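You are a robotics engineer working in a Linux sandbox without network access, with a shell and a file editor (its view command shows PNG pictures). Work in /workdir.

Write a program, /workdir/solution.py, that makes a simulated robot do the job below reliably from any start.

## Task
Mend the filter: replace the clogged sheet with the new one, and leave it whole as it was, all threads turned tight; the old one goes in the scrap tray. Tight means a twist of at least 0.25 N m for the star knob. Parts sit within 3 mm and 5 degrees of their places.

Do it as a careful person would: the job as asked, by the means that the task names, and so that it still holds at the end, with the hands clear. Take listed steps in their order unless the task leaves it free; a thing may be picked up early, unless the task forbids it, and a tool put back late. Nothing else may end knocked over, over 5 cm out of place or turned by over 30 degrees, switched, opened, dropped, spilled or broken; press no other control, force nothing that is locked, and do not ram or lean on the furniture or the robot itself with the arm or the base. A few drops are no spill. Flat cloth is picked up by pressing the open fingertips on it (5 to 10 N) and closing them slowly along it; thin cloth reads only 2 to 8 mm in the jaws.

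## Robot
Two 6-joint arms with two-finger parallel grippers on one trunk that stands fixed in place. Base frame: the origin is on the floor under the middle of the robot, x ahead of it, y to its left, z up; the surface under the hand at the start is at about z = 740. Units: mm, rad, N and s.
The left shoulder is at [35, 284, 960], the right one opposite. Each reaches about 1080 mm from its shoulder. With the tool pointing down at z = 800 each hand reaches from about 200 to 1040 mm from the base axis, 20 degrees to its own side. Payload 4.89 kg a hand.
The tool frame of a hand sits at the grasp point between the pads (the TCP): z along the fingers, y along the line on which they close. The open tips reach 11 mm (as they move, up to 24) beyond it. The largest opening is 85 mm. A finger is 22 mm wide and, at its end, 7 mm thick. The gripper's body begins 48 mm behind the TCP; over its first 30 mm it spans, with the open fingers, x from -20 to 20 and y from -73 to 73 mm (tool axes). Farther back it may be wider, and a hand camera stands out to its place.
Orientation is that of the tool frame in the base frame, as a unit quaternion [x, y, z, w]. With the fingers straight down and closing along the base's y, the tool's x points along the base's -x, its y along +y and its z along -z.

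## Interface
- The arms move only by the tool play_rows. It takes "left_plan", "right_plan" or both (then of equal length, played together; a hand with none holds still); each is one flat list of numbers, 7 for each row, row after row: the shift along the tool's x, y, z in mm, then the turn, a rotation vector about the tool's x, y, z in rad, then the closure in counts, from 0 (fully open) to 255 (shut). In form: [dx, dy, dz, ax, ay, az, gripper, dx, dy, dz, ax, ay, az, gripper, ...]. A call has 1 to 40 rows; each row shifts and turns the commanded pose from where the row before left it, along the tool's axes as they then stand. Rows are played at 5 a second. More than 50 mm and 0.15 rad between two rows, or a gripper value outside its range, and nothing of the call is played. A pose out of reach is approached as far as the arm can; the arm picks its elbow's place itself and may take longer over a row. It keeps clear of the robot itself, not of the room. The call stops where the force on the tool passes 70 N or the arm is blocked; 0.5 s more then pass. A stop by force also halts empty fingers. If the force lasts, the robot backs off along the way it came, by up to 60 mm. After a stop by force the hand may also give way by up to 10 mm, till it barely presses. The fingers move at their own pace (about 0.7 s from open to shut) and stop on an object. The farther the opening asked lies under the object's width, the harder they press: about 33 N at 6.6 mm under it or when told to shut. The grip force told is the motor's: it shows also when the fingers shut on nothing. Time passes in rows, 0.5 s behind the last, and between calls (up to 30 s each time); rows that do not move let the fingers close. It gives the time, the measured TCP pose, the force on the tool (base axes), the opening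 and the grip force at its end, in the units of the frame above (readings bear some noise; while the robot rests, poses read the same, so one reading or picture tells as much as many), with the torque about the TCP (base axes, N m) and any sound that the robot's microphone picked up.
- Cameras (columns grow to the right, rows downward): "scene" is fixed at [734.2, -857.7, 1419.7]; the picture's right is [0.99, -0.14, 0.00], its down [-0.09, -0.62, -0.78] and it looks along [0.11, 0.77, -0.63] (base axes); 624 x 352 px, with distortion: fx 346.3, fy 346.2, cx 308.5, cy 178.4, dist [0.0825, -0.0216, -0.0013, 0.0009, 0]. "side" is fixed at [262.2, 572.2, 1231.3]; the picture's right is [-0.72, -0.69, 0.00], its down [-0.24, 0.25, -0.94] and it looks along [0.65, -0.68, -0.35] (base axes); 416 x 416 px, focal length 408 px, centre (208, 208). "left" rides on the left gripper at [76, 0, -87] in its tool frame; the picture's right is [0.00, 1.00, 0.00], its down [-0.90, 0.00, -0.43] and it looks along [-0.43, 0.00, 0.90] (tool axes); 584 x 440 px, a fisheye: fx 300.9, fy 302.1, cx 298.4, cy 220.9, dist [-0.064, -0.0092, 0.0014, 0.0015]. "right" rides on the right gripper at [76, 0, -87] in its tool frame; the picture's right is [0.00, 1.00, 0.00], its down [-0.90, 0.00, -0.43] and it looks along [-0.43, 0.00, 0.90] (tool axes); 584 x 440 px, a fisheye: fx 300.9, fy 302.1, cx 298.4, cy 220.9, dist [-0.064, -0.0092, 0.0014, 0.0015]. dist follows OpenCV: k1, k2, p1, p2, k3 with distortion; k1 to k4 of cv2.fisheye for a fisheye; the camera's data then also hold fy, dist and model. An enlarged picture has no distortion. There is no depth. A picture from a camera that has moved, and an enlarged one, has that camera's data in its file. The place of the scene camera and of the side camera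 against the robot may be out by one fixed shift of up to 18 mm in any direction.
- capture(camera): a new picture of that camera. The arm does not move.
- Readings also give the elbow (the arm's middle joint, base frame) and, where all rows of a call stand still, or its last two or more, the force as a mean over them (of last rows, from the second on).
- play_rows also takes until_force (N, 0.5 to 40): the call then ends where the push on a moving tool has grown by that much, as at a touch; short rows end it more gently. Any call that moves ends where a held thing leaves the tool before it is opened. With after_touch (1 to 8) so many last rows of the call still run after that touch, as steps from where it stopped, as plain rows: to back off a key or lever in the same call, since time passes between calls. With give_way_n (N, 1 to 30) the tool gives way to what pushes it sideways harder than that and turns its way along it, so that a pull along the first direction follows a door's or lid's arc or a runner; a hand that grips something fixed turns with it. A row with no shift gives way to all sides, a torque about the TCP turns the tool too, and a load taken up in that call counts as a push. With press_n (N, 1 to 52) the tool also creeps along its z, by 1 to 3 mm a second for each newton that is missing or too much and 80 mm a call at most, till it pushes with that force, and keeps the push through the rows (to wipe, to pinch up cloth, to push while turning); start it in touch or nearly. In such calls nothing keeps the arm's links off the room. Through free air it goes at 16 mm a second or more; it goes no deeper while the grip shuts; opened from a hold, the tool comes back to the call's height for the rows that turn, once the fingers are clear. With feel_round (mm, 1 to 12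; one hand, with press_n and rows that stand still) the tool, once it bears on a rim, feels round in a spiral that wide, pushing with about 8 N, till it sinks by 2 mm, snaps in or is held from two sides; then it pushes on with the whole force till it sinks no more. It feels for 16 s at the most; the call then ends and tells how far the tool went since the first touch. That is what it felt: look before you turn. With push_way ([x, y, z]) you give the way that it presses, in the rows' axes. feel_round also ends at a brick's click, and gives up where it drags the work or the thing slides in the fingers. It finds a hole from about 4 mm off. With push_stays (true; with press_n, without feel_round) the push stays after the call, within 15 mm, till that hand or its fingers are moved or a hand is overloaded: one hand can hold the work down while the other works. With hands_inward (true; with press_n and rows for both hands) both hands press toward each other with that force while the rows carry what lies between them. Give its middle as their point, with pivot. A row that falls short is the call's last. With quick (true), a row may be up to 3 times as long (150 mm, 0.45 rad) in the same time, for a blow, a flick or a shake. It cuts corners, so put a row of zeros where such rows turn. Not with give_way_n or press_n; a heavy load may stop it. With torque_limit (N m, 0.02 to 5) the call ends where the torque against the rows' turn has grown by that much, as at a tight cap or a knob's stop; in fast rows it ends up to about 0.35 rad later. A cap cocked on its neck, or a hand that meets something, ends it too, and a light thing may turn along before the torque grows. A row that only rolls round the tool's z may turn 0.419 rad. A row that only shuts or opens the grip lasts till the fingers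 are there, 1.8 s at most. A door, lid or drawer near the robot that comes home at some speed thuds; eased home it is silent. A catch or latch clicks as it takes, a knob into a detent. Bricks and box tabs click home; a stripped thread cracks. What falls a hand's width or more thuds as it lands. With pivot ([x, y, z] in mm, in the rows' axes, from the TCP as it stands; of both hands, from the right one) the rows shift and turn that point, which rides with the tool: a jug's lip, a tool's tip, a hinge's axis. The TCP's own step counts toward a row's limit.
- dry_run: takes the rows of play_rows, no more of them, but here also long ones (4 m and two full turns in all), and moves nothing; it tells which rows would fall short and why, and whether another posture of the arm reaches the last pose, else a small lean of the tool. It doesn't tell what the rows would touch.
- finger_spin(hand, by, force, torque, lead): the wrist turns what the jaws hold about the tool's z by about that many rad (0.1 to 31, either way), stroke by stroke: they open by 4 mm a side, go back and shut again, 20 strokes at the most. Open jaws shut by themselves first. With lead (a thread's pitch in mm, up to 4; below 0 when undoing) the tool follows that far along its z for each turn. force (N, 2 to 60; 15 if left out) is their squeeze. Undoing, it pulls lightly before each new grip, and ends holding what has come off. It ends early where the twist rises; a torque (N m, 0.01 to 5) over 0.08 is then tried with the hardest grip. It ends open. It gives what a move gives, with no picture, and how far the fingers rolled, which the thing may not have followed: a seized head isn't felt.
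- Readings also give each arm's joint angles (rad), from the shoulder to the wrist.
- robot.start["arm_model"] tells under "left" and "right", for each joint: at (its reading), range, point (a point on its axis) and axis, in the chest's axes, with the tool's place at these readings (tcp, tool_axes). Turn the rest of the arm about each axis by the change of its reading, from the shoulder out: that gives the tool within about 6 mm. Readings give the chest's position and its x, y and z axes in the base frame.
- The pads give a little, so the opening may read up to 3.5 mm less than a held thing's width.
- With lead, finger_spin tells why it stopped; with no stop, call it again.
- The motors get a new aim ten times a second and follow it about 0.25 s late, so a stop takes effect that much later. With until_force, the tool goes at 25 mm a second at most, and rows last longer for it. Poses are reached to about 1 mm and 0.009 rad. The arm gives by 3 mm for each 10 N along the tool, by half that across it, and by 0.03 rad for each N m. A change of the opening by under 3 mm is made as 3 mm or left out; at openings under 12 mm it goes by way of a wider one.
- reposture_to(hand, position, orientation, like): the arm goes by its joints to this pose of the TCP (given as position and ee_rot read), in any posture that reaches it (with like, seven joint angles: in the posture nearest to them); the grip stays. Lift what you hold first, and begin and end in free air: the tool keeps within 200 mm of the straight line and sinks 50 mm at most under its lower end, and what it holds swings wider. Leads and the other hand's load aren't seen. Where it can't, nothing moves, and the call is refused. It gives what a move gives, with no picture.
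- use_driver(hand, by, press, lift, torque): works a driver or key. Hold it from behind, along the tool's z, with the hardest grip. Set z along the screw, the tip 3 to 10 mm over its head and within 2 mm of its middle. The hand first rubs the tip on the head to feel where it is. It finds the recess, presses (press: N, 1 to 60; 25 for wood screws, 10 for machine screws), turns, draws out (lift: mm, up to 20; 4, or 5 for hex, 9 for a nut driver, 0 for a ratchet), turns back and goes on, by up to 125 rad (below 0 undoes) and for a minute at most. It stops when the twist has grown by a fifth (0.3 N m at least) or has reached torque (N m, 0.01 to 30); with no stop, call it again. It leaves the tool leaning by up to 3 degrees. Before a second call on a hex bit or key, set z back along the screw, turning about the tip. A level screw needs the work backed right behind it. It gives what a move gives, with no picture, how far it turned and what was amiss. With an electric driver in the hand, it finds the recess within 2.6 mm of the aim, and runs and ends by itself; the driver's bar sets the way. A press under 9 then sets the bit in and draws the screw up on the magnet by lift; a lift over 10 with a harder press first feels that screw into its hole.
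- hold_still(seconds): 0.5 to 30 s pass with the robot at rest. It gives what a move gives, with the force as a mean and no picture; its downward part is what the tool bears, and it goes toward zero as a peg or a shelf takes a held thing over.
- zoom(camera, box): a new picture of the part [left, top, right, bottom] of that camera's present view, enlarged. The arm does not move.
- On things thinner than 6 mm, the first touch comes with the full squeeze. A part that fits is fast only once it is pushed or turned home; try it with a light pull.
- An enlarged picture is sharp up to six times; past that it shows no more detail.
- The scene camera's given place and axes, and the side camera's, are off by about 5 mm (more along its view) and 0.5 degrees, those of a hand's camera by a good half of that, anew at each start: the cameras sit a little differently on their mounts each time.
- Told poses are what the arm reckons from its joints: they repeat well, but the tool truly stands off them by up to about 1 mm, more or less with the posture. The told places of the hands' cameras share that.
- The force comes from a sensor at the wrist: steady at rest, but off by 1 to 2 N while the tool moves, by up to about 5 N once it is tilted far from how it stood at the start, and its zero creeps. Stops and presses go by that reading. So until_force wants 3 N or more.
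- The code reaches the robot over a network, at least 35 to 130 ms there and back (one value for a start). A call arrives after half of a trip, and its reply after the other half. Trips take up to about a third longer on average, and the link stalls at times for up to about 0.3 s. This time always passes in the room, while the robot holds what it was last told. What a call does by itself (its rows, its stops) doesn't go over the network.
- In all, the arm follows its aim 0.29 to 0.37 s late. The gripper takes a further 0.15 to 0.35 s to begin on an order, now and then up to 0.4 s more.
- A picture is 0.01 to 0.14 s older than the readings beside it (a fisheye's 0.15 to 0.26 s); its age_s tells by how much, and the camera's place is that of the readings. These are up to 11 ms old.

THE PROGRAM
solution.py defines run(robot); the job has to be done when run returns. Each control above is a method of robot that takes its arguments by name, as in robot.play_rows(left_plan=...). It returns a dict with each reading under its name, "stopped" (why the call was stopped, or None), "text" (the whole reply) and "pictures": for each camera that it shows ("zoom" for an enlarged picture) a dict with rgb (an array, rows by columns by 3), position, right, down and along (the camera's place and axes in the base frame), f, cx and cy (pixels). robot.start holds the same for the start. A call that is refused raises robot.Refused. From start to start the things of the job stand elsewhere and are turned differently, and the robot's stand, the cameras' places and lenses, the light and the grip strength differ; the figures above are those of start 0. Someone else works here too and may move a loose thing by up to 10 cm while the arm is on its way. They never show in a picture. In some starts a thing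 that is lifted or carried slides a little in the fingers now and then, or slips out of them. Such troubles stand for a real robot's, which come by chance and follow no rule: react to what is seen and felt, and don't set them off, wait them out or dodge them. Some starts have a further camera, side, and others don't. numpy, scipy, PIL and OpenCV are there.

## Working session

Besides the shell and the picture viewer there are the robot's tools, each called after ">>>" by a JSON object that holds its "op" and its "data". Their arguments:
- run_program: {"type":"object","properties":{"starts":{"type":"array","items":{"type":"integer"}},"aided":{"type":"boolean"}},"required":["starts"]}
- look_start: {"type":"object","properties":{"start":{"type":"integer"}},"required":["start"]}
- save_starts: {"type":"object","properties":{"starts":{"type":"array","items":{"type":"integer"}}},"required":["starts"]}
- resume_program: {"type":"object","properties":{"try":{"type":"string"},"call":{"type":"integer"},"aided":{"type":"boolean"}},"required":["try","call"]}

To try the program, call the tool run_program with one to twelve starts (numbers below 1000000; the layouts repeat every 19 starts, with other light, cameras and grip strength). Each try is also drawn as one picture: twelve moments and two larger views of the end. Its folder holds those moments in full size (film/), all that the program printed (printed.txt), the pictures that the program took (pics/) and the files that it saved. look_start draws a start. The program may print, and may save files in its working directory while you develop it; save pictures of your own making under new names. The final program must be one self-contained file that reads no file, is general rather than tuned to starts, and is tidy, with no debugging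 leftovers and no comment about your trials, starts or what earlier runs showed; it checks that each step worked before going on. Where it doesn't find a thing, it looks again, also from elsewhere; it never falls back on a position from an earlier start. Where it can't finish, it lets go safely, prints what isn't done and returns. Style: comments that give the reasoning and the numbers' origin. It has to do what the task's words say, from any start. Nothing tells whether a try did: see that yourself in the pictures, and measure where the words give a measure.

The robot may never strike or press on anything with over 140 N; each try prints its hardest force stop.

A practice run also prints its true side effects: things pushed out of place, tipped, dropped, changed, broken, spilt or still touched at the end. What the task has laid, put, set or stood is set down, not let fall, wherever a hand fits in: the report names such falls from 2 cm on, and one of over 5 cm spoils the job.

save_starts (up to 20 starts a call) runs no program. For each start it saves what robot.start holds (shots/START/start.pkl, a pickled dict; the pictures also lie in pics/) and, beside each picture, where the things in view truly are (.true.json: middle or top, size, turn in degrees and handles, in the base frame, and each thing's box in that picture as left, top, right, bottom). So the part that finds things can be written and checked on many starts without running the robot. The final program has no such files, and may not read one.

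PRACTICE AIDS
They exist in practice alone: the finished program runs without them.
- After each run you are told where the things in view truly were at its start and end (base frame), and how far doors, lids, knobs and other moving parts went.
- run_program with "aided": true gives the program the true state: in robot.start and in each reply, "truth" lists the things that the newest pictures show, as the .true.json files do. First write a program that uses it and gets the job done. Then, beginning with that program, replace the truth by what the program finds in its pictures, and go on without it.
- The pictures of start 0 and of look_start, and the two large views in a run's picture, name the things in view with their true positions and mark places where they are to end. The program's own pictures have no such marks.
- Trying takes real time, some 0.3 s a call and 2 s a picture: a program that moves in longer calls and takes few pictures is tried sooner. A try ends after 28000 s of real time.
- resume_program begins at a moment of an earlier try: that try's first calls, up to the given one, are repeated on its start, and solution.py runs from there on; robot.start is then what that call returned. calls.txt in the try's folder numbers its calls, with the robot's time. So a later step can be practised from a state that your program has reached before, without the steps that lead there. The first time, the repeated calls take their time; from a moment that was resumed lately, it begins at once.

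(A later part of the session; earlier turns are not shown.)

```bash
cd /workdir/dev && cat p3_job.py
```

```text
# ---------------------------------------------------------------- parts

class Grip:
    """How a part is taken: tool poses in its frame, the opening to come with, the one to close to,
    and the least and the most that the jaws read with the part between them."""

    def __init__(self, poses, opening, closing, least, most):
        self.poses, self.opening, self.closing, self.least, self.most = poses, opening, closing, least, most


def tab_grip(camera_over_sheet):
    # The 30 mm tab is pinched by its sides, with the tips 3 mm under it. Closing by 3 mm only
    # gives about half the full squeeze, which spares the sheet.
    poses = [hand_down(side * 72, 0, TIP - 3, np.pi * ((side < 0) == camera_over_sheet)) for side in (1, -1)]
    return Grip(poses, 43, 27, 28.3, 34)


GRIPS = {
    # The plate by its 32 mm boss, the frame by its 14 mm rib, the knob across its lobes.
    'plate': Grip([hand_down(0, 0, 37, yaw) for yaw in (0, np.pi)], 52, 0, 28, 35),
    'frame': Grip([hand_down(0, 0, 27, yaw) for yaw in (0, np.pi)], 32, 0, 10, 18),
    'knob': Grip([hand_down(0, 0, 36, k * np.pi / 3) for k in range(6)], 58, 0, 35, 44),
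    # A fallen knob is taken by its 22 mm hub if that points up, else across its head or end to end.
    'knob on its head': Grip([hand_down(0, 0, 20 + TIP, k * np.pi / 3) for k in range(6)], 48, 0, 17, 44),
    'knob on its side': Grip([hand_down(6 * (k % 4 > 0), 0, 6 + TIP, k * np.pi / 4) for k in range(8)], 58, 0, 17, 48),
    # A sheet that goes onto the studs is held with the camera over its holes;
    # the old one is held the other way round, which leaves the view of the tray free.
    'screen': tab_grip(True), 'new sheet': tab_grip(True), 'old sheet': tab_grip(False),
}
# A fallen knob is tipped from its head onto its side, and from there onto its foot. For each step: the place of the
# fingertips that keeps them off the table, the next shape, and its pose in this one's frame. The second turn
# lies between those for a knob that is level (90 degrees) and aslant (60); it rights itself from up to 27.
TIPPINGS = {'knob on its head': ([6, 0, 24], 'knob on its side', pose([20, 0, 8.5], turn([0, -np.radians(90), 0]))),
            'knob on its side': ([4, 0, 12], 'knob', pose([23.7, 0, 14.7], turn([0, -np.radians(75), 0])))}
# Heights over the top of the filter's base.
SEATS = {'old sheet': 0, 'new sheet': 0, 'frame': 4, 'screen': 18, 'plate': 22, 'knob': 31}
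TABLE, TRAY_FLOOR, REST, PLATE_TOP, STUD_TOP, NIPPLE_TOP = -46, -42, -30, 31, 44, 87
CARRY = STUD_TOP + 20     # for a load's underside: low, but clear of the studs even if it slides down the pads
CROSS = 135               # for an empty hand's TCP: the tips clear the plate's nipple
KNOB_TOP, THREAD = 33, 9  # a knob's height, and how far it rises till it is off
PITCH = 1.5               # of the studs' thread
STROKE = 5 * np.pi / 3    # five of a knob's six lobes: the most that fits into the wrist's range


class Part:
    def __init__(self, name, T=None, side=0):
        self.name, self.shape, self.pose = name, 'knob' if side else name, T
        self.is_sheet = name in ('old sheet', 'new sheet', 'screen')
        self.seat = pose([0, side * STUD_Y, SEATS.get(self.shape, 0)])    # in the filter's frame
        self.spot = None        # where it is put down when it is off the filter
        self.lost = False       # it has slipped, and may lie anywhere
        self.misses = 0         # failed grips since the last good one
        self.side = side        # of a knob: 1 on the left stud, -1 on the right one
        self.on_stud = bool(side)
        self.rise = 0.0         # of a knob on its stud: how far it stands over its seat

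    @property
    def grip(self):
        return GRIPS[self.shape]

    @property
    def is_loose_knob(self):
        return bool(self.side) and not self.on_stud

    def lowest(self, T):
        return apply(T, SHAPES[self.shape][0].points * [1, 1, 0])[:, 2].min()


# ---------------------------------------------------------------- the job

class Job:
    def __init__(self, robot):
        self.arms = [Arm(robot, 'right'), Arm(robot, 'left')]
        self.filter = None      # the pose of its base's top
        self.surveys = []
        self.old, self.new, self.frame, self.screen, self.plate, self.tray = (
            Part(name) for name in ('old sheet', 'new sheet', 'frame', 'screen', 'plate', 'tray'))
        self.knobs = [Part('right knob', side=-1), Part('left knob', side=1)]

    # ---- getting to know the place

    def level(self, height):
        """The z of a height over the filter's base. Till that is found, the table is taken to be at 740."""
        return height + (740 - TABLE if self.filter is None else self.filter[2, 3])

    def retire(self, arm):
        """Takes a hand out of the way: up, back and to its own side."""
        idle = hand_down(500, arm.side * 430, 1080)
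        if apart(arm.T, idle) > 30:
            arm.travel(idle, self.level(CROSS))

    def use(self, arm):
        for other in self.arms:
            if other is not arm:
                self.retire(other)
        return arm

    def nearest_arm(self, T):
        return min(self.arms, key=lambda arm: norm(arm.shoulder - T[:3, 3]))

    def look_from(self, arm, T):
        self.use(arm)
        arm.travel(T, self.level(CROSS))
        arm.jaws(85)
        return arm.look()

    def survey(self, arm, x=700, y=200):
        """A picture of the arm's half of the table, from its near edge on."""
        return self.look_from(arm, hand_down(x, arm.side * y, 1060, lean=0.15))

    def overviews(self):
        """Pictures of the table from ever other places, for as long as a thing is not found."""
        for (x, y), arm in product(((700, 200), (720, 0), (720, 400), (620, 150)), self.arms):
            yield self.survey(arm, x, y)

    def find_anywhere(self, shape, height):
        for view in chain(self.surveys, self.overviews()):
            T = detect(view, shape, level(800, view.camera[1, 3] / 2, self.level(height)), 480)
            if T is not None:
                return at_height(levelled(T), self.level(height))
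        raise Trouble(f'the {shape} was not found')

    def calibrate(self, arm):
        """The camera sits a few mm off its told place, but the holes have only 1 mm of play. So the shut
        filter is seen with the wrist leant and rolled three ways, and solved for with the camera's mount."""
        views, guess = [self.survey(arm)], self.filter
        ahead = hand_down(*guess[:2, 3], self.level(CROSS))
        views_from = [moved(hand_down(*ahead[:3, 3], lean=0.4), [-20, 0, 0])]
        views_from += [nudged(arm.rolled(ahead, roll), [-25, 0, 0, 0, 0, 0]) for roll in (2.1, 0, -2.1)]
        for T in views_from:
            arm.go(T)
            views.append(arm.look())
        found = [(view, detect(view, 'filter', guess, 30)) for view in views]
        doubt = [2, 2, 2, 0.01, 0.01, 0.02]
        seen = [(view, fit(view, 'filter', T, doubt, (3, 2))[2]) for view, T in found if T is not None]
        if len(seen) < 4:
            raise Mishap('the filter was not seen well enough')

        def solve(z, z_doubt):
            def errors(x):
                edges = [softened(misses(view, matches, level(*x[:4]), nudged(view.camera, x[4:])), 0.7)
                         for view, matches in seen]
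                return np.concatenate(edges + [x[4:] / [3, 3, 3, 0.004, 0.004, 0.004], [(x[2] - z) / z_doubt]])
            first = [*guess[:2, 3], z, yaw_of(guess), 0, 0, 0, 0, 0, 0]
            return least_squares(errors, first, method='lm', x_scale='jac').x

        # Pictures tell the height least well, so it is felt: on the plate, in front of the boss.
        rough = level(*solve(guess[2, 3], 5)[:4])
        arm.go(rough @ hand_down(-40, 0, CROSS))
        best = solve(self.feel_top(arm, rough @ pose([-40, 0, PLATE_TOP]), 14) - PLATE_TOP, 0.01)
        arm.shift(UP * 20)
        arm.mount, arm.filter = nudged(arm.mount, best[4:]), level(*best[:4])
        reckoned = [other.filter for other in self.arms if other.filter is not None]
        self.filter = level(*np.mean([[*T[:3, 3], yaw_of(T)] for T in reckoned], axis=0))
        views[0].camera = nudged(views[0].camera, best[4:])
        self.surveys.append(views[0])

    def map_table(self):
        """A grid of the bare table, 4 mm a cell, in the filter's frame."""
        self.steps = np.arange(-700.0, 701, 4)
        self.free = np.zeros((len(self.steps),) * 2, bool)
        for view in self.surveys:
            pixels = view.plan(self.filter @ pose(UP * TABLE), self.steps)
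            self.free |= view.sample(view.bare * view.clear, pixels) > 0.5
        # Small flecks are stains. Steel looks like the table, so the filter is struck out by its size.
        _, blobs, stats, _ = cv2.connectedComponentsWithStats(np.uint8(~self.free))
        self.free |= stats[blobs, cv2.CC_STAT_AREA] < 12
        self.free &= ~np.outer(np.abs(self.steps) < 72, np.abs(self.steps) < 140)
        inside, outside = (cv2.distanceTransform(np.uint8(cells), cv2.DIST_L2, 3) for cells in (self.free, ~self.free))
        self.room = 4 * (inside - outside)

    def finger_room(self, T):
        """How far the open fingers at the tool pose T stay from all that stood on the table at first."""
        fingers = apply(inv(self.filter) @ T, np.array([[0, 40, 0], [0, -40, 0]]))
        return min(self.room[tuple(np.searchsorted(self.steps[:-1], finger[:2]))] for finger in fingers)

    def reserve_spot(self, part, holder=None):
        """Picks the free patch of table nearest to the filter's front that the part can be brought to:
        by the arm that holds it, or else by any."""
        # Half sizes with some air; a knob gets room for the jaws all round, and stays on its own side.
        half = np.array({'plate': (63, 94), 'frame': (63, 94), 'knob': (44, 44)}.get(part.shape, (80, 92)))
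        cells = np.argwhere(cv2.erode(np.uint8(self.free), np.ones(half // 4 * 2 + 1, np.uint8), borderValue=0))
        spots = self.steps[cells]
        for x, y in spots[np.argsort(norm(spots - [-175, 170 * part.side], axis=1))]:
            if x > 40 or (part.side and (y * part.side < 0 or np.hypot(x, y) < 200)):
                continue
            spot = self.filter @ pose([x, y, TABLE])
            if (holder.posture(spot @ inv(holder.hold))[0] < EASY_STRETCH if holder
                    else self.choose(part, self.filter @ part.seat, [spot], stretch=EASY_STRETCH)):
                self.free &= ~np.outer(np.abs(self.steps - x) < half[0] + 8, np.abs(self.steps - y) < half[1] + 8)
                part.spot = spot
                return
        raise Trouble(f'there is no room to put the {part.name} down')

    def find_filter(self):
        for arm in self.arms:
            self.retire(arm)
        self.filter = self.find_anywhere('filter', 0)

    def lay_out(self):
        """Finds the loose things, and gives each part of the filter a spot to wait on."""
        for part in (self.old, self.frame, self.screen, self.plate, *self.knobs):
            part.pose = self.filter @ part.seat
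        self.tray.pose = self.find_anywhere('tray', TABLE)
        self.new.pose = self.new.spot = self.find_anywhere('new sheet', REST)
        self.map_table()
        for part in (self.screen, self.plate, self.frame, *self.knobs):
            self.reserve_spot(part)

    # ---- finding

    def settled(self, part, T):
        """A pose seen, made exact where the part lies flat on something of known height."""
        if part.side:
            return at_height(levelled(T), part.pose[2, 3])
        if tilt_of(T) > 0.05:
            return T
        supports = [self.level(height) for height in (TABLE, TRAY_FLOOR, REST, part.seat[2, 3])]
        seen = T[2, 3] - 1      # heights are seen about that much too high
        z = min(supports, key=lambda z: abs(z - seen))
        return at_height(levelled(T), z if abs(z - seen) < 2.5 else seen)

    def look_for(self, part, view):
        """The picture, less the other knob if a knob is sought."""
        if part.side:
            view.hide(apply(self.other(part).pose, UP * 20), 28)
        return view

    def see(self, arm, part, reaches=(20, 140)):
        """Updates a part's pose from a new picture, and tells whether it showed, lying as it was thought to."""
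        view = self.look_for(part, arm.look())
        for reach in reaches:
            T = (detect_loose_knob if part.is_loose_knob else detect)(view, part.shape, part.pose, reach)
            if T is not None:
                part.pose = self.settled(part, T)
                return True
        return False

    def searches(self, part):
        """Pictures for finding a lost part, each with the place on the table to search round, and how far.
        They are taken first from over where it last was, then from elsewhere."""
        last = at_height(levelled(part.pose), self.level(TABLE))
        for ahead, aside, reach in ((20, 0, 160), (-60, 50, 220), (-60, -50, 220)):
            T = hand_down(last[0, 3] + ahead, last[1, 3] + aside, 990)
            yield self.look_for(part, self.look_from(self.nearest_arm(last), T)), last, reach
        for view in self.overviews():
            yield self.look_for(part, view), last, 480
        raise Trouble(f'the {part.name} was not found')

    def find(self, part):
        for view, near, reach in self.searches(part):
            T = detect_fallen(view, part.shape, near, reach)
            if T is not None:
                part.pose, part.lost = self.settled(part, T), False
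                return

    def hover(self, arm, place, T, height):
        """Brings the hand over the tool pose T, with the camera nearly over the place."""
        eye = place[:3, 3] + 40 * T[:3, 0] - (T @ arm.mount)[:3, 3]
        self.use(arm).travel(moved(T, [eye[0], eye[1], height]), self.level(CROSS))

    def feel_top(self, arm, place, doubt):
        """The z at which the shut fingertips touch a thing whose top lies up to doubt over the place."""
        arm.jaws(0)
        arm.go(arm.rolled(hand_down(*place[:2, 3], place[2, 3] + TIP + doubt), arm.roll_at()), wary=True)
        if not arm.feel(-doubt - 10, 4, 2.5):
            raise Mishap('nothing is felt where a thing was seen')
        arm.rest()
        z = arm.T[2, 3] - TIP
        arm.shift(UP * 40)
        return z

    # ---- taking

    def choose(self, part, start, goals, arms=None, stretch=MAX_STRETCH):
        """The arm, grip and goal with which the part is brought from start most easily, or None.
        stretch limits the reach at the goal. After two failed grips the next best is tried."""
        options = []
        for arm, grip, goal in product(arms or self.arms, part.grip.poses, goals):
            (a, roll_a), (b, roll_b) = (arm.posture(at_height(T, self.level(CARRY)) @ grip) for T in (start, goal))
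            if a <= MAX_STRETCH and b <= stretch:
                cost = max(a, b) / 50 + abs(roll_a - roll_b) + (abs(roll_a) + abs(roll_b)) / 4
< truncated lines 285-452 >
...t(levelled(self.tray.pose), self.level(TRAY_FLOOR))
        return [middle @ level(0, 0, 0, k * np.pi / 2) for k in range(4)]

    def is_scrapped(self):
        """Looks whether the old sheet lies flat in the middle of the tray, which has 30 mm to spare on each side."""
        self.look_from(self.nearest_arm(self.tray.pose), hand_down(*self.tray.pose[:2, 3], self.level(CROSS)))
        arm = self.nearest_arm(self.tray.pose)
        if not self.see(arm, self.tray):
            self.find(self.tray)
        if not self.see(arm, self.old):
            self.find(self.old)
        return apart(self.old.pose, self.tray_places()[0]) < 12 and tilt_of(self.old.pose) < 0.05

    def scrap(self):
        arm, goal = self.take(self.old, self.tray_places())
        for _ in range(3):
            self.carry(arm, goal)
            if not self.see(arm, self.tray):
                break
            goal = min(self.tray_places(), key=lambda T: norm(turn_between(T, goal)))
            if self.set_down(arm, goal):
                break
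        if arm.load:
            self.tray.lost = True
            raise Mishap('the old sheet does not go into the tray')
        if not self.is_scrapped():
            raise Mishap('the old sheet does not lie in the tray')

    # ---- stacking onto the studs

    def is_seated(self, part):
        return apart(part.pose, self.filter @ part.seat) < 3 and tilt_of(part.pose) < 0.03

    def align(self, arm, goal):
        """Moves the load to the goal till the readings put both its holes within 0.3 mm."""
        holes = np.array([[0, STUD_Y, 0], [0, -STUD_Y, 0]])
        for _ in range(5):
            arm.go(goal @ inv(arm.hold))
            if norm((apply(arm.T @ arm.hold, holes) - apply(goal, holes))[:, :2], axis=1).max() < 0.3:
                return

    def stack(self, part):
        if self.is_seated(part):
            return
        arm, _ = self.take(part, [self.filter @ part.seat])
        seat = arm.filter @ part.seat
        top = arm.filter[2, 3] + STUD_TOP
        self.carry(arm, seat)
        for x, y in ((0, 0), (0, 0), (0.8, 0), (-0.8, 0), (0, 0.8), (0, -0.8), (0, 0)):
            self.check_hold(arm)
            if tilt_of(seat @ inv(arm.hold)) > 0.25:
                raise Mishap(f'the {part.name} hangs askew in the fingers')
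            self.align(arm, moved(at_height(seat, top + 3), [x, y, 0]))
            # A pinched sheet pivots under 3 N, too little to feel, so the picture has to tell
            # whether the studs came through: if so, the part has come down with the hand.
            arm.feel(top - 5 - arm.load_height(), 5, 1.2)
            self.check_hold(arm)
            if arm.load_height() < top - 3:
                arm.feel(seat[2, 3] + 4 - arm.load_height(), 10, 3)
                arm.feel(seat[2, 3] - 1.5 - arm.load_height(), 4, 1.5)
                self.check_hold(arm)
                if arm.load_height() < seat[2, 3] + 3:
                    break
            self.lift(arm)
        else:
            raise Mishap(f'the {part.name} does not go onto the studs')
        self.release(arm)
        part.pose = seat
        part.lost = not self.see(arm, part)
        if part.lost or not self.is_seated(part):
            raise Mishap(f'the {part.name} does not lie in its place')

    # ---- the knobs

    def other(self, knob):
        return self.knobs[knob.side < 0]

    def arm_for(self, knob):
        return self.nearest_arm(self.filter @ knob.seat)

    def measure_rise(self, knob):
        """Sees how a knob on its stud is turned, and feels how far it stands over its seat."""
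        arm = self.arm_for(knob)
        seat = arm.filter @ knob.seat
        knob.pose = moved(seat, UP * knob.rise)
        self.hover(arm, knob.pose, arm.rolled(seat @ knob.grip.poses[0], 0), 80)
        if not self.see(arm, knob, (10,)):
            knob.on_stud, knob.lost = False, True
            raise Mishap(f'the {knob.name} is not on its stud')
        knob.rise = self.feel_top(arm, moved(seat, UP * KNOB_TOP), 22) - KNOB_TOP - seat[2, 3]
        knob.pose = level(*seat[:2, 3], seat[2, 3] + knob.rise, yaw_of(knob.pose))

    def grasp_on_stud(self, knob, roll):
        """Takes a knob on its stud, with the wrist as near to `roll` as its lobes allow."""
        arm = self.arm_for(knob)
        grips = [T for T in (knob.pose @ grip for grip in knob.grip.poses) if abs(arm.roll_at(T)) < MAX_ROLL]
        self.grasp(arm, knob, min(grips, key=lambda T: abs(arm.roll_at(T) - roll)))
        return arm

    def regrip(self, arm, by, z):
        """Opens the jaws, rolls back by whole lobes and takes the knob again, with the TCP at z."""
        knob, arm.load = arm.load, None
        arm.jaws(knob.grip.opening)
        arm.roll(by, arm.T[2, 3] - z)
        arm.jaws(knob.grip.closing)
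        if not knob.grip.least < arm.width < knob.grip.most:
            arm.jaws(knob.grip.opening)
            raise Mishap(f'the jaws missed the {knob.name}')
        arm.load = knob

    def take_off(self, knob):
        """Turns a knob till it comes off its stud, and puts it aside."""
        if not knob.on_stud:
            return self.park(knob)
        self.measure_rise(knob)
        arm = self.grasp_on_stud(knob, 2.4)
        z = arm.T[2, 3]
        for _ in range(16):
            by = -MAX_ROLL - arm.roll_at()
            lead = by / (2 * np.pi) * PITCH
            z, knob.rise = z - lead, min(knob.rise - lead, THREAD)
            arm.roll(by, arm.T[2, 3] - z)
            # A light pull tells whether the thread still holds.
            if not arm.feel(12, 6, 3):
                knob.on_stud = False
                self.lift(arm)
                return self.put_aside(arm)
            self.regrip(arm, STROKE, z)
        raise Mishap(f'the {knob.name} does not come off')

    def set_on_stud(self, knob):
        """Stands a knob on its stud, onto which it sinks by 4 mm before the thread begins."""
        arm, _ = self.take(knob, [self.filter @ knob.seat])
        stud = arm.rolled(arm.filter @ knob.seat @ inv(arm.hold), arm.roll_at()) @ arm.hold
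        self.carry(arm, stud)
        for _ in range(2):
            arm.go(at_height(stud, arm.filter[2, 3] + STUD_TOP + 15) @ inv(arm.hold))
        arm.feel(-37, 6, 1.5)
        arm.rest()
        if abs(arm.load_height() - stud[2, 3] - THREAD) > 2:
            # It has slid in the fingers, or stands on the stud's rim. On the stud it cannot go sideways.
            arm.play([np.zeros(6)] * 2, press_n=6, feel_round=5)
            if not all(arm.shift(np.array([x, 0, 0]), 1, until_force=6) for x in (4, -6)):
                raise Mishap(f'the {knob.name} does not go onto its stud')
        knob.on_stud, knob.rise = True, THREAD
        self.release(arm)

    def screw_down(self, knob):
        """Turns a knob that is on its stud till it is tight."""
        arm = self.grasp_on_stud(knob, -2.4)
        seated = arm.T[2, 3] - knob.rise
        to_catch = 2.5 * np.pi if knob.rise > THREAD - 2 else 0
        for _ in range(16):
            roll = arm.roll_at()
            by = MAX_ROLL - roll
            lead = np.clip(knob.rise, 0, by / (2 * np.pi) * PITCH)
            if to_catch > 0:
                # Pressed lightly, the thread catches within a turn.
                stopped = arm.roll(by, press_n=4, torque_limit=0.2)
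            else:
                # Near the seat the rows are slow, to stop in time.
                stopped = arm.roll(by, lead, 0.41 if knob.rise - lead > 1.2 else 0.14, torque_limit=0.2)
            to_catch -= arm.roll_at() - roll
            knob.rise -= lead * (arm.roll_at() - roll) / by
            if stopped and self.tighten(arm, seated + knob.rise):
                return self.release(arm)
            self.regrip(arm, -np.pi / 3 * int((arm.roll_at() + MAX_ROLL) / (np.pi / 3)), seated + knob.rise)
        raise Mishap(f'the {knob.name} does not get tight')

    def tighten(self, arm, z):
        """Turns on in small steps till the twist is 0.5 N m, twice what is asked, and tells whether the knob
        got tight. Single readings scatter by 0.15 N m, so four are averaged. Weak jaws ride over the lobes
        before that, and then a lesser twist has to do."""
        if arm.roll_at() > MAX_ROLL - 0.9:
            self.regrip(arm, -np.pi, z)
        twists, most = [0, 0, 0], 0
        for _ in range(28):
            arm.roll(0.03)
            twists.append(arm.twist)
            most = max(most, np.mean(twists[-4:]))
            if most > 0.5:
                break
        return most > 0.36

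    def put_on(self, knob):
        if not knob.on_stud:
            self.set_on_stud(knob)
        self.measure_rise(knob)
        self.screw_down(knob)

    def make_sure(self, knob):
        """Drawing one side of the plate down may ease the other, so each knob is tried once more.
        Its height shows that it bears on the plate, and that no layer is missing."""
        self.measure_rise(knob)
        if abs(knob.rise) > 2:
            raise Trouble(f'the {knob.name} is {knob.rise:.0f} mm off its seat')
        arm = self.grasp_on_stud(knob, 0)
        tight = self.tighten(arm, arm.T[2, 3])
        self.release(arm)
        if not tight:
            self.put_on(knob)

    # ---- a knob that has fallen

    def find_knob(self, knob):
        """Finds where and how a knob lies. A picture does not tell on what, so its height is felt."""
        mistaken = []
        for view, near, reach in self.searches(knob):
            for place in mistaken:
                view.hide(place, 28)
            on_plate = self.filter @ pose(UP * PLATE_TOP)
            score, T, shape = best_of([match_knob(view, near, reach), match_knob(view, on_plate, 85)])
            arm = self.nearest_arm(T)
            above = arm.rolled(hand_down(*T[:3, 3]), 0)
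            if score < 0.25 or arm.posture(above)[0] > MAX_STRETCH:
                continue
            self.hover(arm, T, above, 165)
            score, seen, shape = match_knob(self.look_for(knob, arm.look()), T, 40)
            if score > 0.38:
                height = 41.5 if shape == 'knob on its side' else KNOB_TOP
                knob.pose, knob.shape = seen, shape
                knob.pose = at_height(seen, self.feel_top(arm, moved(seen, UP * height), 35) - height)
                return
            mistaken.append(apply(T, UP * 20))

    def retrieve(self, knob):
        """Finds a knob and stands it up. That takes a leaning hand, and so room: it is done on the screen's spot,
        which is free whenever knobs are handled, with the knob so laid that the nearer hand leans to its own side."""
        tipper = self.nearest_arm(self.screen.spot)
        bench = self.screen.spot @ level(0, 0, 0, tipper.side * 1.7)
        self.find_knob(knob)
        for _ in range(5):
            if knob.shape == 'knob':
                knob.on_stud = apart(knob.pose, self.filter @ knob.seat @ pose(UP * THREAD / 2)) < 7
                knob.lost, knob.rise = False, THREAD
                return
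            arm, grip, _ = self.approach(knob, [bench], [tipper] if apart(knob.pose, bench) < 60 else None)
            ready = arm is tipper and apart(knob.pose, bench) < 30 and norm(turn_between(knob.pose, bench)) < 0.35
            tips, next_shape, next_pose = TIPPINGS[knob.shape]
            if ready:
                # The camera stands out, so the hand leans only 30 degrees that way, and the rest the other way.
                grip = hand_down(*tips, lean=np.pi / 6) @ pose([0, 0, -TIP])
            self.pick_up(arm, knob, grip)
            if ready:
                knob.shape, arm.hold = next_shape, arm.hold @ next_pose
            if not self.set_down(arm, bench):
                break
        raise Mishap(f'the {knob.name} could not be stood up')

    # ---- mishaps

    def lower_and_open(self, arm):
        part = arm.load
        arm.feel(self.level(TABLE) - arm.load_height() - 5, 4)
        self.release(arm)
        part.lost = not part.on_stud

    def let_go(self, arm):
        """Frees and raises a hand after a mishap. A load is put aside, or else lowered where it is."""
        part = arm.load
        with suppress(Mishap, Trouble):
            if arm.holds() and not part.lost and not part.on_stud:
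                self.lift(arm)
                self.put_aside(arm)
        with suppress(Mishap):
            if arm.holds():
                self.lower_and_open(arm)
        with suppress(Mishap):
            if arm.load:
                part.pose, part.lost, part.on_stud, arm.load = arm.T @ arm.hold, True, False, None
                arm.jaws(part.grip.opening)
            if arm.T[2, 3] < self.level(CROSS) - 25:
                arm.feel(self.level(CROSS) - 25 - arm.T[2, 3], 10)

    def insist(self, step, *what):
        """Does a step, and tries it anew after a mishap, once all that was lost is found."""
        for _ in range(8):
            try:
                for part in (self.old, self.new, self.frame, self.screen, self.plate, self.tray, *self.knobs):
                    if part.lost:
                        (self.retrieve if part.side else self.find)(part)
                return step(*what)
            except Mishap as mishap:
                print('Mishap:', mishap)
                for arm in self.arms:
                    self.let_go(arm)
        raise Trouble('it went wrong time after time')

    # ---- the whole

    def check_scrap(self):
        if not self.is_scrapped():
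            self.scrap()

    def plan(self):
        """The steps in their order, each as its words, a method and what that is given."""
        off, on = (self.plate, self.screen, self.frame), (self.new, self.frame, self.screen, self.plate)
        return [('find the filter', self.find_filter),
                *((f'calibrate the {arm.name} hand', self.calibrate, arm) for arm in self.arms),
                ('find the tray and the new sheet', self.lay_out),
                *((f'take off the {knob.name}', self.take_off, knob) for knob in self.knobs),
                *((f'take off the {part.name}', self.park, part) for part in off),
                ('lay the old sheet in the tray', self.scrap),
                *((f'put on the {part.name}', self.stack, part) for part in on),
                *((f'screw on the {knob.name}', self.put_on, knob) for knob in self.knobs),
                *((f'check the {knob.name}', self.make_sure, knob) for knob in self.knobs),
                ('check the tray', self.check_scrap)]

    def withdraw(self):
        for arm in self.arms:
            self.let_go(arm)
            with suppress(Mishap):
                self.retire(arm)


def run(robot):
    job = Job(robot)
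    steps = job.plan()
    try:
        while steps:
            job.insist(*steps[0][1:])
            del steps[0]
        print('Done: the new sheet is in, both knobs are tight, and the old sheet lies in the tray.')
    except Trouble as trouble:
        print(f'Stopped, as {trouble}. Not done:', '; '.join(step[0] for step in steps))
    job.withdraw()
```

```bash
cd /workdir/dev && sed -n 272,456p p3_job.py
```

```text
        arm.shift(UP * 40)
        return z

    # ---- taking

    def choose(self, part, start, goals, arms=None, stretch=MAX_STRETCH):
        """The arm, grip and goal with which the part is brought from start most easily, or None.
        stretch limits the reach at the goal. After two failed grips the next best is tried."""
        options = []
        for arm, grip, goal in product(arms or self.arms, part.grip.poses, goals):
            (a, roll_a), (b, roll_b) = (arm.posture(at_height(T, self.level(CARRY)) @ grip) for T in (start, goal))
            if a <= MAX_STRETCH and b <= stretch:
                cost = max(a, b) / 50 + abs(roll_a - roll_b) + (abs(roll_a) + abs(roll_b)) / 4
                cost += 20 * (abs(roll_b) > MAX_ROLL) + 20 * (arm.side == -part.side)
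                if part.is_loose_knob:
                    cost += max(0, 5 - self.finger_room(start @ grip)) / 2
                if part.shape == 'knob on its side':
                    cost += 3 * abs(np.sin(2 * yaw_of(grip)))     # a grip across its corners is the last choice
                options.append((cost, len(options), arm, grip, goal))
        return sorted(options)[part.misses // (1 if part.side else 2) % len(options)][2:] if options else None

    def approach(self, part, goals, arms=None):
        """Looks at a part from close by, till it is seen where it was expected. Gives the arm, grip and goal."""
        for _ in range(6):
            choice = self.choose(part, part.pose, goals, arms)
            if not choice:
                raise Trouble(f'the {part.name} is out of reach')
            arm, grip, _ = choice
            expected = part.pose
            # Over a knob that lies beside the filter, the hand has to stay higher than that.
            height = 125 if part.side and apart(expected, self.filter) < 190 else 70
            self.hover(arm, part.pose, part.pose @ grip, height)
            if not self.see(arm, part):
                part.lost = True
                raise Mishap(f'the {part.name} is not where it was left')
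            if apart(part.pose, expected) < 15:
                return self.choose(part, part.pose, goals, [arm]) or choice
        raise Trouble(f'the {part.name} could not be made out')

    def grasp(self, arm, part, T):
        """Comes down on the tool pose T along the fingers, and closes the jaws on the part."""
        arm.jaws(part.grip.opening)
        way = T[:3, 2]
        before = moved(T, -way * max(55, (T - arm.T)[:3, 3] @ way - 15))
        arm.travel(before, self.level(CROSS))
        arm.go(before)      # a short move lands closer than a long one
        # For a sheet that lies flat on the table, the tips find the table and stay just clear of it.
        flat = part.is_sheet and T[2, 3] - TIP < self.level(TRAY_FLOOR)
        if arm.shift((T - arm.T)[:3, 3] + 4 * flat * way, 5, until_force=4):
            arm.rest()
            # A fallen knob is high enough to be taken with a finger standing on something beside it.
            if (T - arm.T)[:3, 3] @ way > (9 if part.shape.startswith('knob on') else 4):
                raise Mishap(f'the fingers met something over the {part.name}')
            arm.shift(-1.8 * way)
        arm.rest()
        arm.idle_force = arm.force
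        arm.jaws(part.grip.closing)
        arm.rest()
        if not part.grip.least < arm.width < part.grip.most:
            arm.jaws(part.grip.opening)
            raise Mishap(f'the jaws missed the {part.name}')
        arm.load, arm.hold = part, inv(at_height(T, arm.T[2, 3]) if part.is_loose_knob else T) @ part.pose
        # The arm gives 0.15 mm for each newton: yielding that far takes the side load off the studs.
        side_load = (arm.force - arm.idle_force) * [1, 1, 0]
        if norm(side_load) > 2:
            arm.shift(side_load * 0.15)

    def check_hold(self, arm):
        """Measures how the load lies in the jaws. The pads keep it from moving along the tool's y,
        but it can slide along them and pivot between them. A knob is hidden by the fingers."""
        part = arm.load
        if part.side:
            return
        view, fits = arm.look(), []
        slips = [(0, 0, 0), (0, 6, 0), (0, 12, 0), (6, 0, 0), (-6, 0, 0)]
        slips += [(0, 0, sign * pivot) for pivot in (0.12, 0.25, 0.4, 0.55, 0.7) for sign in (1, -1)]
        pinch = pose([0, 0, TIP - 5])
        guesses = [arm.T @ pinch @ pose([x, 0, z], turn([0, pivot, 0])) @ inv(pinch) @ arm.hold
                   for x, z, pivot in slips]
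        for guess in chain(guesses, (search(view, part.shape, T, 40, [0])[1] for T in guesses)):
            T, share, _ = fit(view, part.shape, guess, [5, 3, 5, 0.02, 0.1, 0.05])
            fits.append((share, T))
            if share > 0.75:
                break
        share, T = best_of(fits)
        # The old sheet lies mostly behind the fingers: only a good fit is believed, and none is no mishap.
        if share > (0.75 if part is self.old else 0.6):
            arm.hold = inv(arm.T) @ T
        elif part is not self.old:
            raise Mishap(f'the {part.name} is not seen in the fingers')

    def lift(self, arm):
        """Raises the load straight up till all of it is at carrying height."""
        part = arm.load
        for _ in range(3):
            rise = self.level(CARRY) - part.lowest(arm.T @ arm.hold)
            if rise < 4:
                return
            if arm.feel(rise, 18):
                self.lower_and_open(arm)
                raise Mishap(f'the {part.name} is caught')
            self.check_hold(arm)

    def pick_up(self, arm, part, grip):
        part.misses += 1
        self.grasp(arm, part, part.pose @ grip)
        if part.side and np.abs(apply(inv(self.tray.pose), part.pose[:3, 3])[:2]).max() < 150:
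            # A knob weighs half a newton; with the rim of the 4 N tray caught beside it, it weighs more.
            arm.feel(15, 18)
            arm.rest()
            if (arm.idle_force - arm.force)[2] > 2.2:
                self.lower_and_open(arm)
                raise Mishap(f'the jaws have caught something with the {part.name}')
        part.misses = 0
        self.lift(arm)

    def take(self, part, goals):
        arm, grip, goal = self.approach(part, goals)
        self.pick_up(arm, part, grip)
        return arm, goal

    # ---- putting down

    def carry(self, arm, goal):
        """Brings the load over its goal, level and at carrying height."""
        now = arm.T @ arm.hold
        z = max(self.level(CARRY), arm.load.lowest(now))
        if arm.load.side:
            # A knob that has gone astray may have to pass over the nipple or the other knob.
            way = np.linspace(now[:2, 3], goal[:2, 3], 50)
            if any(norm(way - T[:2, 3], axis=1).min() < 58 for T in (self.filter, self.other(arm.load).pose)):
                z = self.level(NIPPLE_TOP + 13)
                arm.go(at_height(now, z) @ inv(arm.hold))
                now = arm.T @ arm.hold
        if now[0, 3] > self.filter[0, 3] + 80 and apart(now, goal) > 200:
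            # The leaflet stands behind the filter: what lies far back is first brought forward.
            arm.go(moved(arm.T, [self.filter[0, 3] + 40 - now[0, 3], 0, 0]))
        arm.go(at_height(goal, z) @ inv(arm.hold))
        if z > self.level(CARRY) + 5:
            arm.go(at_height(goal, self.level(CARRY)) @ inv(arm.hold), wary=True)

    def release(self, arm):
        part, arm.load = arm.load, None
        part.pose = arm.T @ arm.hold
        arm.jaws(part.grip.opening)
        arm.feel(15, 8)
        arm.go(moved(arm.T, UP * 45))

    def set_down(self, arm, goal):
        """Lowers the load onto the goal and lets go, if nothing is met before. Tells whether it did."""
        part = arm.load
        self.carry(arm, goal)
        self.check_hold(arm)
        self.carry(arm, goal)
        if not arm.feel(goal[2, 3] + 8 - arm.load_height()):
            arm.feel(-30, 4, 2)
        arm.rest()
        # Under a sheet the fingertips touch first. Arm and picture may each be 2 mm out in height,
        # and a knob may have slid down the pads unseen.
        if min(arm.load_height(), arm.T[2, 3] - TIP) - goal[2, 3] > (18 if part.side else 5):
            self.lift(arm)
            return False
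        self.release(arm)
        part.pose = at_height(levelled(part.pose), goal[2, 3])
        return True

    def put_aside(self, arm):
        part = arm.load
        for attempt in range(4):
            if attempt or part.spot is None or arm.posture(part.spot @ inv(arm.hold))[0] > MAX_STRETCH:
                self.reserve_spot(part, arm)
            goal = arm.rolled(part.spot @ inv(arm.hold), 0) @ arm.hold if part.side else part.spot
            if self.set_down(arm, goal):
                return
        raise Mishap(f'the {part.name} could not be put down')

    def park(self, part):
        self.put_aside(self.take(part, [part.spot])[0])

    def tray_places(self):
        middle = at_height(levelled(self.tray.pose), self.level(TRAY_FLOOR))
        return [middle @ level(0, 0, 0, k * np.pi / 2) for k in range(4)]

    def is_scrapped(self):
        """Looks whether the old sheet lies flat in the middle of the tray, which has 30 mm to spare on each side."""
```

```bash
cd /workdir/dev && cat p1_vision.py
```

```text
# ---------------------------------------------------------------- shapes

def oblong(half_x, half_y, corner=0.0, x=0.0, y=0.0, facets=6):
    """An anticlockwise outline with round corners; a circle if they meet."""
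    points = []
    for k, signs in enumerate([(1, 1), (-1, 1), (-1, -1), (1, -1)]):
        angles = (k + np.linspace(0, 1, facets + 1)) * np.pi / 2
        middle = np.array([half_x - corner, half_y - corner]) * signs + [x, y]
        points += list(middle + corner * np.c_[np.cos(angles), np.sin(angles)])
    return np.array(points)


class Face:
    """A level face of a part: an outline less its holes, from low to high."""

    def __init__(self, colour, low, high, outlines, holes=()):
        self.colour, self.low, self.high = colour, low, high
        self.outlines, self.holes = list(outlines), list(holes)
        points, normals = [], []
        for loop in self.outlines + [hole[::-1] for hole in self.holes]:
            sides = np.roll(loop, -1, axis=0) - loop
            lengths = norm(sides, axis=1)
            ends = np.cumsum(lengths)
            for along in np.arange(1.3, ends[-1], min(3.0, ends[-1] / 24)):
                k = np.searchsorted(ends, along)
                way = sides[k] / lengths[k]
                points.append([*(loop[k] + way * (along - ends[k] + lengths[k])), high])
                normals.append([way[1], -way[0], 0.0])
        self.points, self.normals = np.array(points), np.array(normals)

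    def stencil(self, yaw, pitch):
        """The face drawn from above, turned by yaw, at pitch mm a pixel."""
        half = int((np.hypot(*self.points[:, :2].T).max() + 8) / pitch)
        drawing = np.zeros((2 * half + 1,) * 2, np.uint8)
        for loops, value in ((self.outlines, 255), (self.holes, 0)):
            for loop in loops:
                corners = (loop @ turn(UP * yaw)[:2, :2].T / pitch + half)[:, ::-1]
                cv2.fillPoly(drawing, [np.int32(np.round(corners * 16))], value, shift=4)
        return cv2.GaussianBlur(drawing / np.float32(255), (0, 0), 0.8)


# All sizes were measured in the hand cameras' pictures. A part's frame lies in the
# middle of its underside, x along the tabs and y along the line of the two studs.
STUD_Y = 68.0
BODY = oblong(55, 85, 14, facets=3)
HOLES = [oblong(6, 6, 6, y=side * STUD_Y) for side in (1, -1)]
TABBED = np.vstack([[[83, -15], [83, 15], [55, 15]], BODY[:8],
                    [[-55, 15], [-83, 15], [-83, -15], [-55, -15]], BODY[8:], [[55, -15]]])
TABS = [oblong(14, 15, x=side * 69) for side in (1, -1)]
WINDOWS = [oblong(42, 21.25, y=side * 28.25) for side in (1, -1)]
GROOVES = [oblong(1.5, 50, x=x) for x in range(-36, 37, 8)]
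ROUND = np.linspace(0, 2 * np.pi, 72, endpoint=False)
STAR = (19.3 + 1.2 * np.cos(6 * ROUND))[:, None] * np.c_[np.cos(ROUND), np.sin(ROUND)]
HUB = oblong(11, 11, 11)

SHAPES = {
    'base': [Face('blue', -12, 0, [BODY]), Face(None, 0, 0, GROOVES)],
    'old sheet': [Face('brown', 0, 4, [TABBED], HOLES)],
    'new sheet': [Face('white', 0, 4, [TABBED], HOLES)],
    'frame': [Face('blue', 0, 14, [BODY], HOLES + WINDOWS)],
    'screen': [Face('yellow', 0, 4, [TABBED], HOLES + [oblong(44, 50)])],
    'plate': [Face('steel', 0, 9, [BODY], HOLES)],
    'knob': [Face('black', 19, 33, [STAR])],
    # A fallen knob shows its brass hub. On its side it rests on its head's rim, or aslant on head and hub;
    # x then runs from the middle of the head to the hub.
    'knob on its head': [Face('black', 0, 17, [STAR], [HUB]), Face('brown', 17, 33, [HUB], [HUB / 2])],
    'knob on its side': [Face('black', 0, 24, [oblong(9, 20, 3)]), Face('brown', 20, 23, [oblong(8, 11, x=17)])],
    'knob aslant': [Face('black', 0, 25, [oblong(17, 20, 13)]), Face('brown', 12, 17, [oblong(5, 11, 3, x=22)])],
    'tray': [Face('red', 0, 30, [oblong(115, 115, 12)])],
    # The shut filter, in the frame of its base's top.
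    'filter': [Face('steel', 22, 31, [BODY]), Face('yellow', 18, 22, TABS),
               Face('black', 50, 64, [oblong(19.3, 19.3, 19.3, y=side * STUD_Y) for side in (1, -1)])],
}
KNOB_SHAPES = [shape for shape in SHAPES if shape.startswith('knob')]
KNOB_DOUBT = [4, 4, 0.3, 0.003, 0.003, 0.2]    # a knob is too small for a picture to tell its height or tilt


# ---------------------------------------------------------------- pictures

def ramp(value, none, full):
    return np.clip((value - none) / (full - none), 0, 1)


def band(value, low, high, blur):
    return ramp(value, low - blur, low) * ramp(value, high + blur, high)


class View:
    """One picture of a hand's fisheye camera, taken from the pose `camera`."""

    def __init__(self, picture, camera):
        self.lens, self.camera = picture, camera
        rgb = cv2.GaussianBlur(np.float32(picture['rgb']), (0, 0), 0.6)
        # Exposure and cast vary, so colours are told against the grey of the table,
        # which is most of what is neither coloured, dark nor blinding.
        high, low = rgb.max(axis=2), rgb.min(axis=2)
        grey = np.median(rgb[(low > 0.72 * high) & (low > 70) & (high < 245)], axis=0)
        self.light = np.float32(rgb / grey)
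        hue, strength, bright = cv2.split(cv2.cvtColor(self.light, cv2.COLOR_RGB2HSV))
        red, green, blue = cv2.split(cv2.GaussianBlur(self.light, (0, 0), 1.2))
        coloured, plain = ramp(strength, 0.25, 0.45), ramp(strength, 0.3, 0.18)
        self.dark = ramp(strength, 0.5, 0.3) * ramp(bright, 0.68, 0.5)
        # The table, in light or shadow, is a little greener than the steel and the knobs.
        purple = ((red + blue) / 2 - green) / (green + 0.05)
        self.colours = {
            'yellow': coloured * band(hue, 41, 60, 5), 'brown': coloured * band(hue, 22, 36, 5),
            'red': coloured * band((hue + 180) % 360, 170, 193, 6), 'blue': coloured * band(hue, 200, 240, 15),
            'white': plain * ramp(bright, 1.03, 1.22), 'black': self.dark * ramp(purple, 0, 0.018),
            'steel': plain * ramp(purple, 0.008, 0.03) * ramp(bright, 0.35, 0.5)}
        # Bare table is grey and has no sharp edges, though it may lie in a shadow.
        self.bare = (strength < 0.2) & (bright > 0.3) & (bright < 1.45) & (np.hypot(*np.gradient(green)) < 0.032)
        # The fingers are the dark shapes that come in from the lower border,
        # and the fisheye's circle ends about 300 px from its middle.
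        rows, columns = np.indices(bright.shape)
        _, blobs = cv2.connectedComponents(np.uint8((bright < 0.42) & (high - low < 25) & (rows > 240)))
        fingers = np.isin(blobs, blobs[-3]) & (blobs > 0)
        fingers = cv2.dilate(np.uint8(fingers), np.ones((7, 7), np.uint8))
        self.clear = np.float32((fingers == 0) & (np.hypot(columns - picture['cx'], rows - picture['cy']) < 290))

    def project(self, points, camera=None):
        camera = self.camera if camera is None else camera
        x, y, z = np.moveaxis((points - camera[:3, 3]) @ camera[:3, :3], -1, 0)
        off = np.hypot(x, y) + 1e-9
        angle = np.minimum(np.arctan2(off, z), 1.5)
        scale = angle * np.polyval([*self.lens['dist'][::-1], 1], angle ** 2) / off
        return np.stack([x * scale * self.lens['f'] + self.lens['cx'],
                         y * scale * self.lens['fy'] + self.lens['cy']], axis=-1)

    def hide(self, middle, radius):
        """Leaves out of account the part of the picture that a ball would cover."""
        size = self.lens['f'] * radius / norm(middle - self.camera[:3, 3])
        cv2.circle(self.clear, [int(v) for v in self.project(middle)], int(size), 0, -1)

    @staticmethod
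    def sample(image, pixels):
        return cv2.remap(np.float32(image), np.float32(pixels), None, cv2.INTER_LINEAR)

    def plan(self, T, steps):
        """The pixels of a square grid in the xy plane of T: sampling them gives a view from above."""
        x, y = np.meshgrid(steps, steps, indexing='ij')
        return self.project(apply(T, np.stack([x, y, 0 * x], axis=-1)))


def edge_field(image):
    """The edges of an image as two planes that hold twice their direction, so that
    an edge matches whichever of its sides is brighter. Strong edges count no more than clear ones."""
    image = np.atleast_3d(image)
    a, b = np.gradient(image, axis=(0, 1))
    weight = (a * a + b * b).sum(axis=2) + 0.001 * image.shape[2]
    return [np.float32(part.sum(axis=2) / weight) for part in (a * a - b * b, 2 * a * b)]


def search(view, shape, near, reach, yaws, pitch=2.5):
    """Slides and turns the shape in the plane of the pose `near`, up to reach from it. Gives how well
    its colours and edges match the picture at best (1 is perfect), and the pose at which they do."""
    count = int((reach + 130) / pitch)
    steps = np.arange(-count, count + 1) * pitch
    faces, planes = [face for face in SHAPES[shape] if face.colour], []
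    for face in faces:
        pixels = view.plan(near @ pose(UP * face.high), steps)
        clear = cv2.erode(view.sample(view.clear, pixels), None)
        colour = 2 * view.sample(view.colours[face.colour], pixels) - 1
        edges = edge_field(cv2.GaussianBlur(view.sample(view.light, pixels), (0, 0), 0.7))
        planes.append([plane * clear for plane in (colour, *edges)])
    allowed = np.hypot(*np.meshgrid(steps, steps)) <= reach
    found = []
    for yaw in yaws:
        score = 0
        for face, plane in zip(faces, planes):
            inside = face.stencil(yaw, pitch)
            around = cv2.dilate(inside, np.ones((7, 7), np.uint8)) - inside
            edges = edge_field(inside * 0.3)
            kernels = [(inside / inside.sum() - around / around.sum()) / 2]
            kernels += [part / np.hypot(*edges).sum() for part in edges]
            score = score + sum(cv2.filter2D(p, -1, k) for p, k in zip(plane, kernels)) / (2 * len(faces))
        i, j = np.unravel_index(np.argmax(np.where(allowed, score, -1)), score.shape)
        found.append((score[i, j], near @ level(steps[i], steps[j], 0, yaw)))
    return best_of(found)


def match_edges(view, faces, T, span):
    """Looks for each point of the faces' outlines across its edge, within span pixels of
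    where the pose T puts it. Gives rows of: the point (3), the pixel found (2), the edge's
    normal in the picture (2); and how many points were in view."""
    rows, in_view = [], 0
    eye = apply(inv(T), view.camera[:3, 3])
    steps = np.arange(-span - 3, span + 3.1, 0.5)
    for face in faces:
        points, feet = face.points, face.points - UP * (face.high - face.low)
        wall_shows = np.sum((eye - points) * face.normals, axis=1) > 0
        along = np.cross(UP, face.normals)
        pixels = view.project(apply(T, points))
        tangents = view.project(apply(T, points + along * 0.1)) - pixels
        tangents /= norm(tangents, axis=1)[:, None] + 1e-12
        normals = tangents[:, ::-1] * [-1, 1]
        # Of a wall that shows only as a thin strip, the foot is the edge that stands out.
        foot_pixels = view.project(apply(T, feet))
        strip = np.abs(np.sum((foot_pixels - pixels) * normals, axis=1))
        thin = wall_shows & ((strip < 4) | (face.high - face.low < 5)) & (face.colour != 'steel')
        points, pixels = np.where(thin[:, None], feet, points), np.where(thin[:, None], foot_pixels, pixels)
        line = pixels[:, None] + steps[:, None] * normals[:, None]
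        profile = sum(view.sample(view.light, line + k * tangents[:, None]) for k in (-1, 0, 1)) / 3
        change = norm(profile[:, 2:] - profile[:, :-2], axis=2)[:, 4:-4]
        merit = np.sqrt(change) * np.exp(-0.5 * (steps[5:-5] / span) ** 2)
        if face.colour not in (None, 'steel'):
            own = view.sample(view.colours[face.colour], line)
            inner, outer = own[:, :-10], own[:, 10:]
            merit *= 0.3 + np.where((thin | ~wall_shows)[:, None], np.maximum(inner - outer, 0), inner)
        peak = (change[:, 1:-1] >= change[:, :-2]) & (change[:, 1:-1] > change[:, 2:]) & (change[:, 1:-1] > 0.03)
        k = np.argmax(merit[:, 1:-1] * peak, axis=1)
        n = np.arange(len(k))
        before, top, after = change[n, k], change[n, k + 1], change[n, k + 2]
        offset = steps[6 + k] + 0.25 * (before - after) / np.minimum(before - 2 * top + after, -1e-9)
        found = pixels + offset[:, None] * normals
        clear = view.sample(view.clear, line)[:, len(steps) // 2 - 4:len(steps) // 2 + 5].min(axis=1) > 0.99
        if face.colour != 'black':
            clear &= view.sample(view.dark, found[:, None] - 3 * normals[:, None])[:, 0] < 0.9
        in_view += clear.sum()
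        rows.append(np.c_[points, found, normals][clear & peak[n, k]])
    return np.vstack(rows), in_view


def misses(view, matches, T, camera=None):
    """How many pixels the matched edges lie from where the pose T puts them."""
    return np.sum((view.project(apply(T, matches[:, :3]), camera) - matches[:, 3:5]) * matches[:, 5:], axis=1)


def softened(miss, scale):
    """Misses reshaped so that, squared, those far beyond scale hardly count (Cauchy)."""
    return np.sign(miss) * scale * np.sqrt(np.log1p((miss / scale) ** 2))


def fit(view, shape, guess, doubt, spans=(12, 8, 5, 3, 2)):
    """Refines a pose by the shape's edges. doubt says how far the guess may be out, in mm along and
    rad about its axes. Gives the pose, the share of the outline in view that fits, and the matches."""
    step, doubt = np.zeros(6), np.asarray(doubt, float)
    for span in spans:
        matches, in_view = match_edges(view, SHAPES[shape], nudged(guess, step * doubt), span)
        if len(matches) < 12:
            return guess, 0.0, matches
        step = least_squares(lambda s: np.r_[softened(misses(view, matches, nudged(guess, s * doubt)), span / 4), s],
                             step, method='lm', max_nfev=80).x
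    T = nudged(guess, step * doubt)
    return T, np.sum(np.abs(misses(view, matches, T)) < 1.0) / max(in_view, 20), matches


def has_colour(view, shape, T):
    """The flat parts share one outline, so only the colour within tells them apart.
    Steel glints white over up to half its face."""
    face = SHAPES[shape][0]
    inside = face.stencil(0, 2.5)
    pixels = view.plan(T @ pose(UP * face.high), (np.arange(len(inside)) - len(inside) // 2) * 2.5)
    inside *= view.sample(view.clear, pixels)
    own, white = (np.sum(view.sample(view.colours[name], pixels) * inside) / (inside.sum() + 1)
                  for name in (face.colour, 'white'))
    return own > (0.12 if face.colour == 'steel' else 0.4) and (white > 0.7) == (face.colour == 'white')


def any_yaw(shape, step=0.075):
    """Of the turns that look alike, only the one nearest to the last known is tried."""
    folds = {'knob': 6, 'knob on its head': 6, 'knob on its side': 1, 'knob aslant': 1, 'tray': 4}
    period = 2 * np.pi / folds.get(shape, 2)
    return np.arange(-period / 2, period / 2, step)


def detect(view, shape, near, reach):
    """The shape's pose if the picture shows it in the plane of `near` and within reach, else None."""
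    score, T = search(view, shape, near, reach, any_yaw(shape), 2.5 if reach < 200 else 3.5)
    if score < 0.25 or not has_colour(view, shape, T):
        return None
    T, share, _ = fit(view, shape, T, KNOB_DOUBT if shape == 'knob' else [4, 4, 4, 0.04, 0.04, 0.05])
    return T if share > 0.55 else None


def detect_fallen(view, shape, near, reach):
    """As detect, for a part that may lie up to 90 mm over the plane of `near`, and aslant."""
    guesses = [search(view, shape, moved(near, UP * height), reach, any_yaw(shape, 0.1), 3.5)
               for height in range(0, 91, 15)]
    guesses = [guess for guess in guesses if has_colour(view, shape, guess[1])]
    if not guesses:
        return None
    # The best level match tells the line of sight to the part; slanting planes are tried along that line.
    rough = best_of(guesses)[1]
    sight = rough[:3, 3] - view.camera[:3, 3]
    for height, slant, bearing in product((15, 35, 55, 75), (0.3, 0.6), np.arange(8) * np.pi / 4):
        T = moved(rough, sight * (near[2, 3] + height - rough[2, 3]) / sight[2])
        T = nudged(T, [0, 0, 0, slant * np.cos(bearing), slant * np.sin(bearing), 0])
        guesses.append(search(view, shape, T, 35, np.arange(-3, 4) * 0.1, 3.5))
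    guesses.sort(key=lambda guess: -guess[0])
    fits = [fit(view, shape, T, [6, 6, 12, 0.2, 0.2, 0.1]) for _, T in guesses[:8]]
    share, T = best_of([(share * has_colour(view, shape, T), T) for T, share, _ in fits])
    return T if share > 0.55 else None


def match_knob(view, near, reach):
    """The best score, pose and shape among the ways in which a knob can lie in the plane of `near`.
    Any black blob looks somewhat like an upright knob, so that shape has to win by a margin."""
    pitch, matches = 1.5 if reach < 50 else 2.5, []
    for shape in KNOB_SHAPES:
        score, T = search(view, shape, near, reach, any_yaw(shape, pitch / 15), pitch)
        matches.append((score - 0.25 * (shape == 'knob'), T, shape.replace('aslant', 'on its side')))
    return best_of(matches)


def detect_loose_knob(view, shape, near, reach):
    """As detect, for a knob that is off its stud and so might lie otherwise than thought."""
    score, T, seen = match_knob(view, near, reach)
    if score < 0.3 or seen != shape:
        return None
    return fit(view, shape, T, KNOB_DOUBT)[0] if shape == 'knob' else T
```

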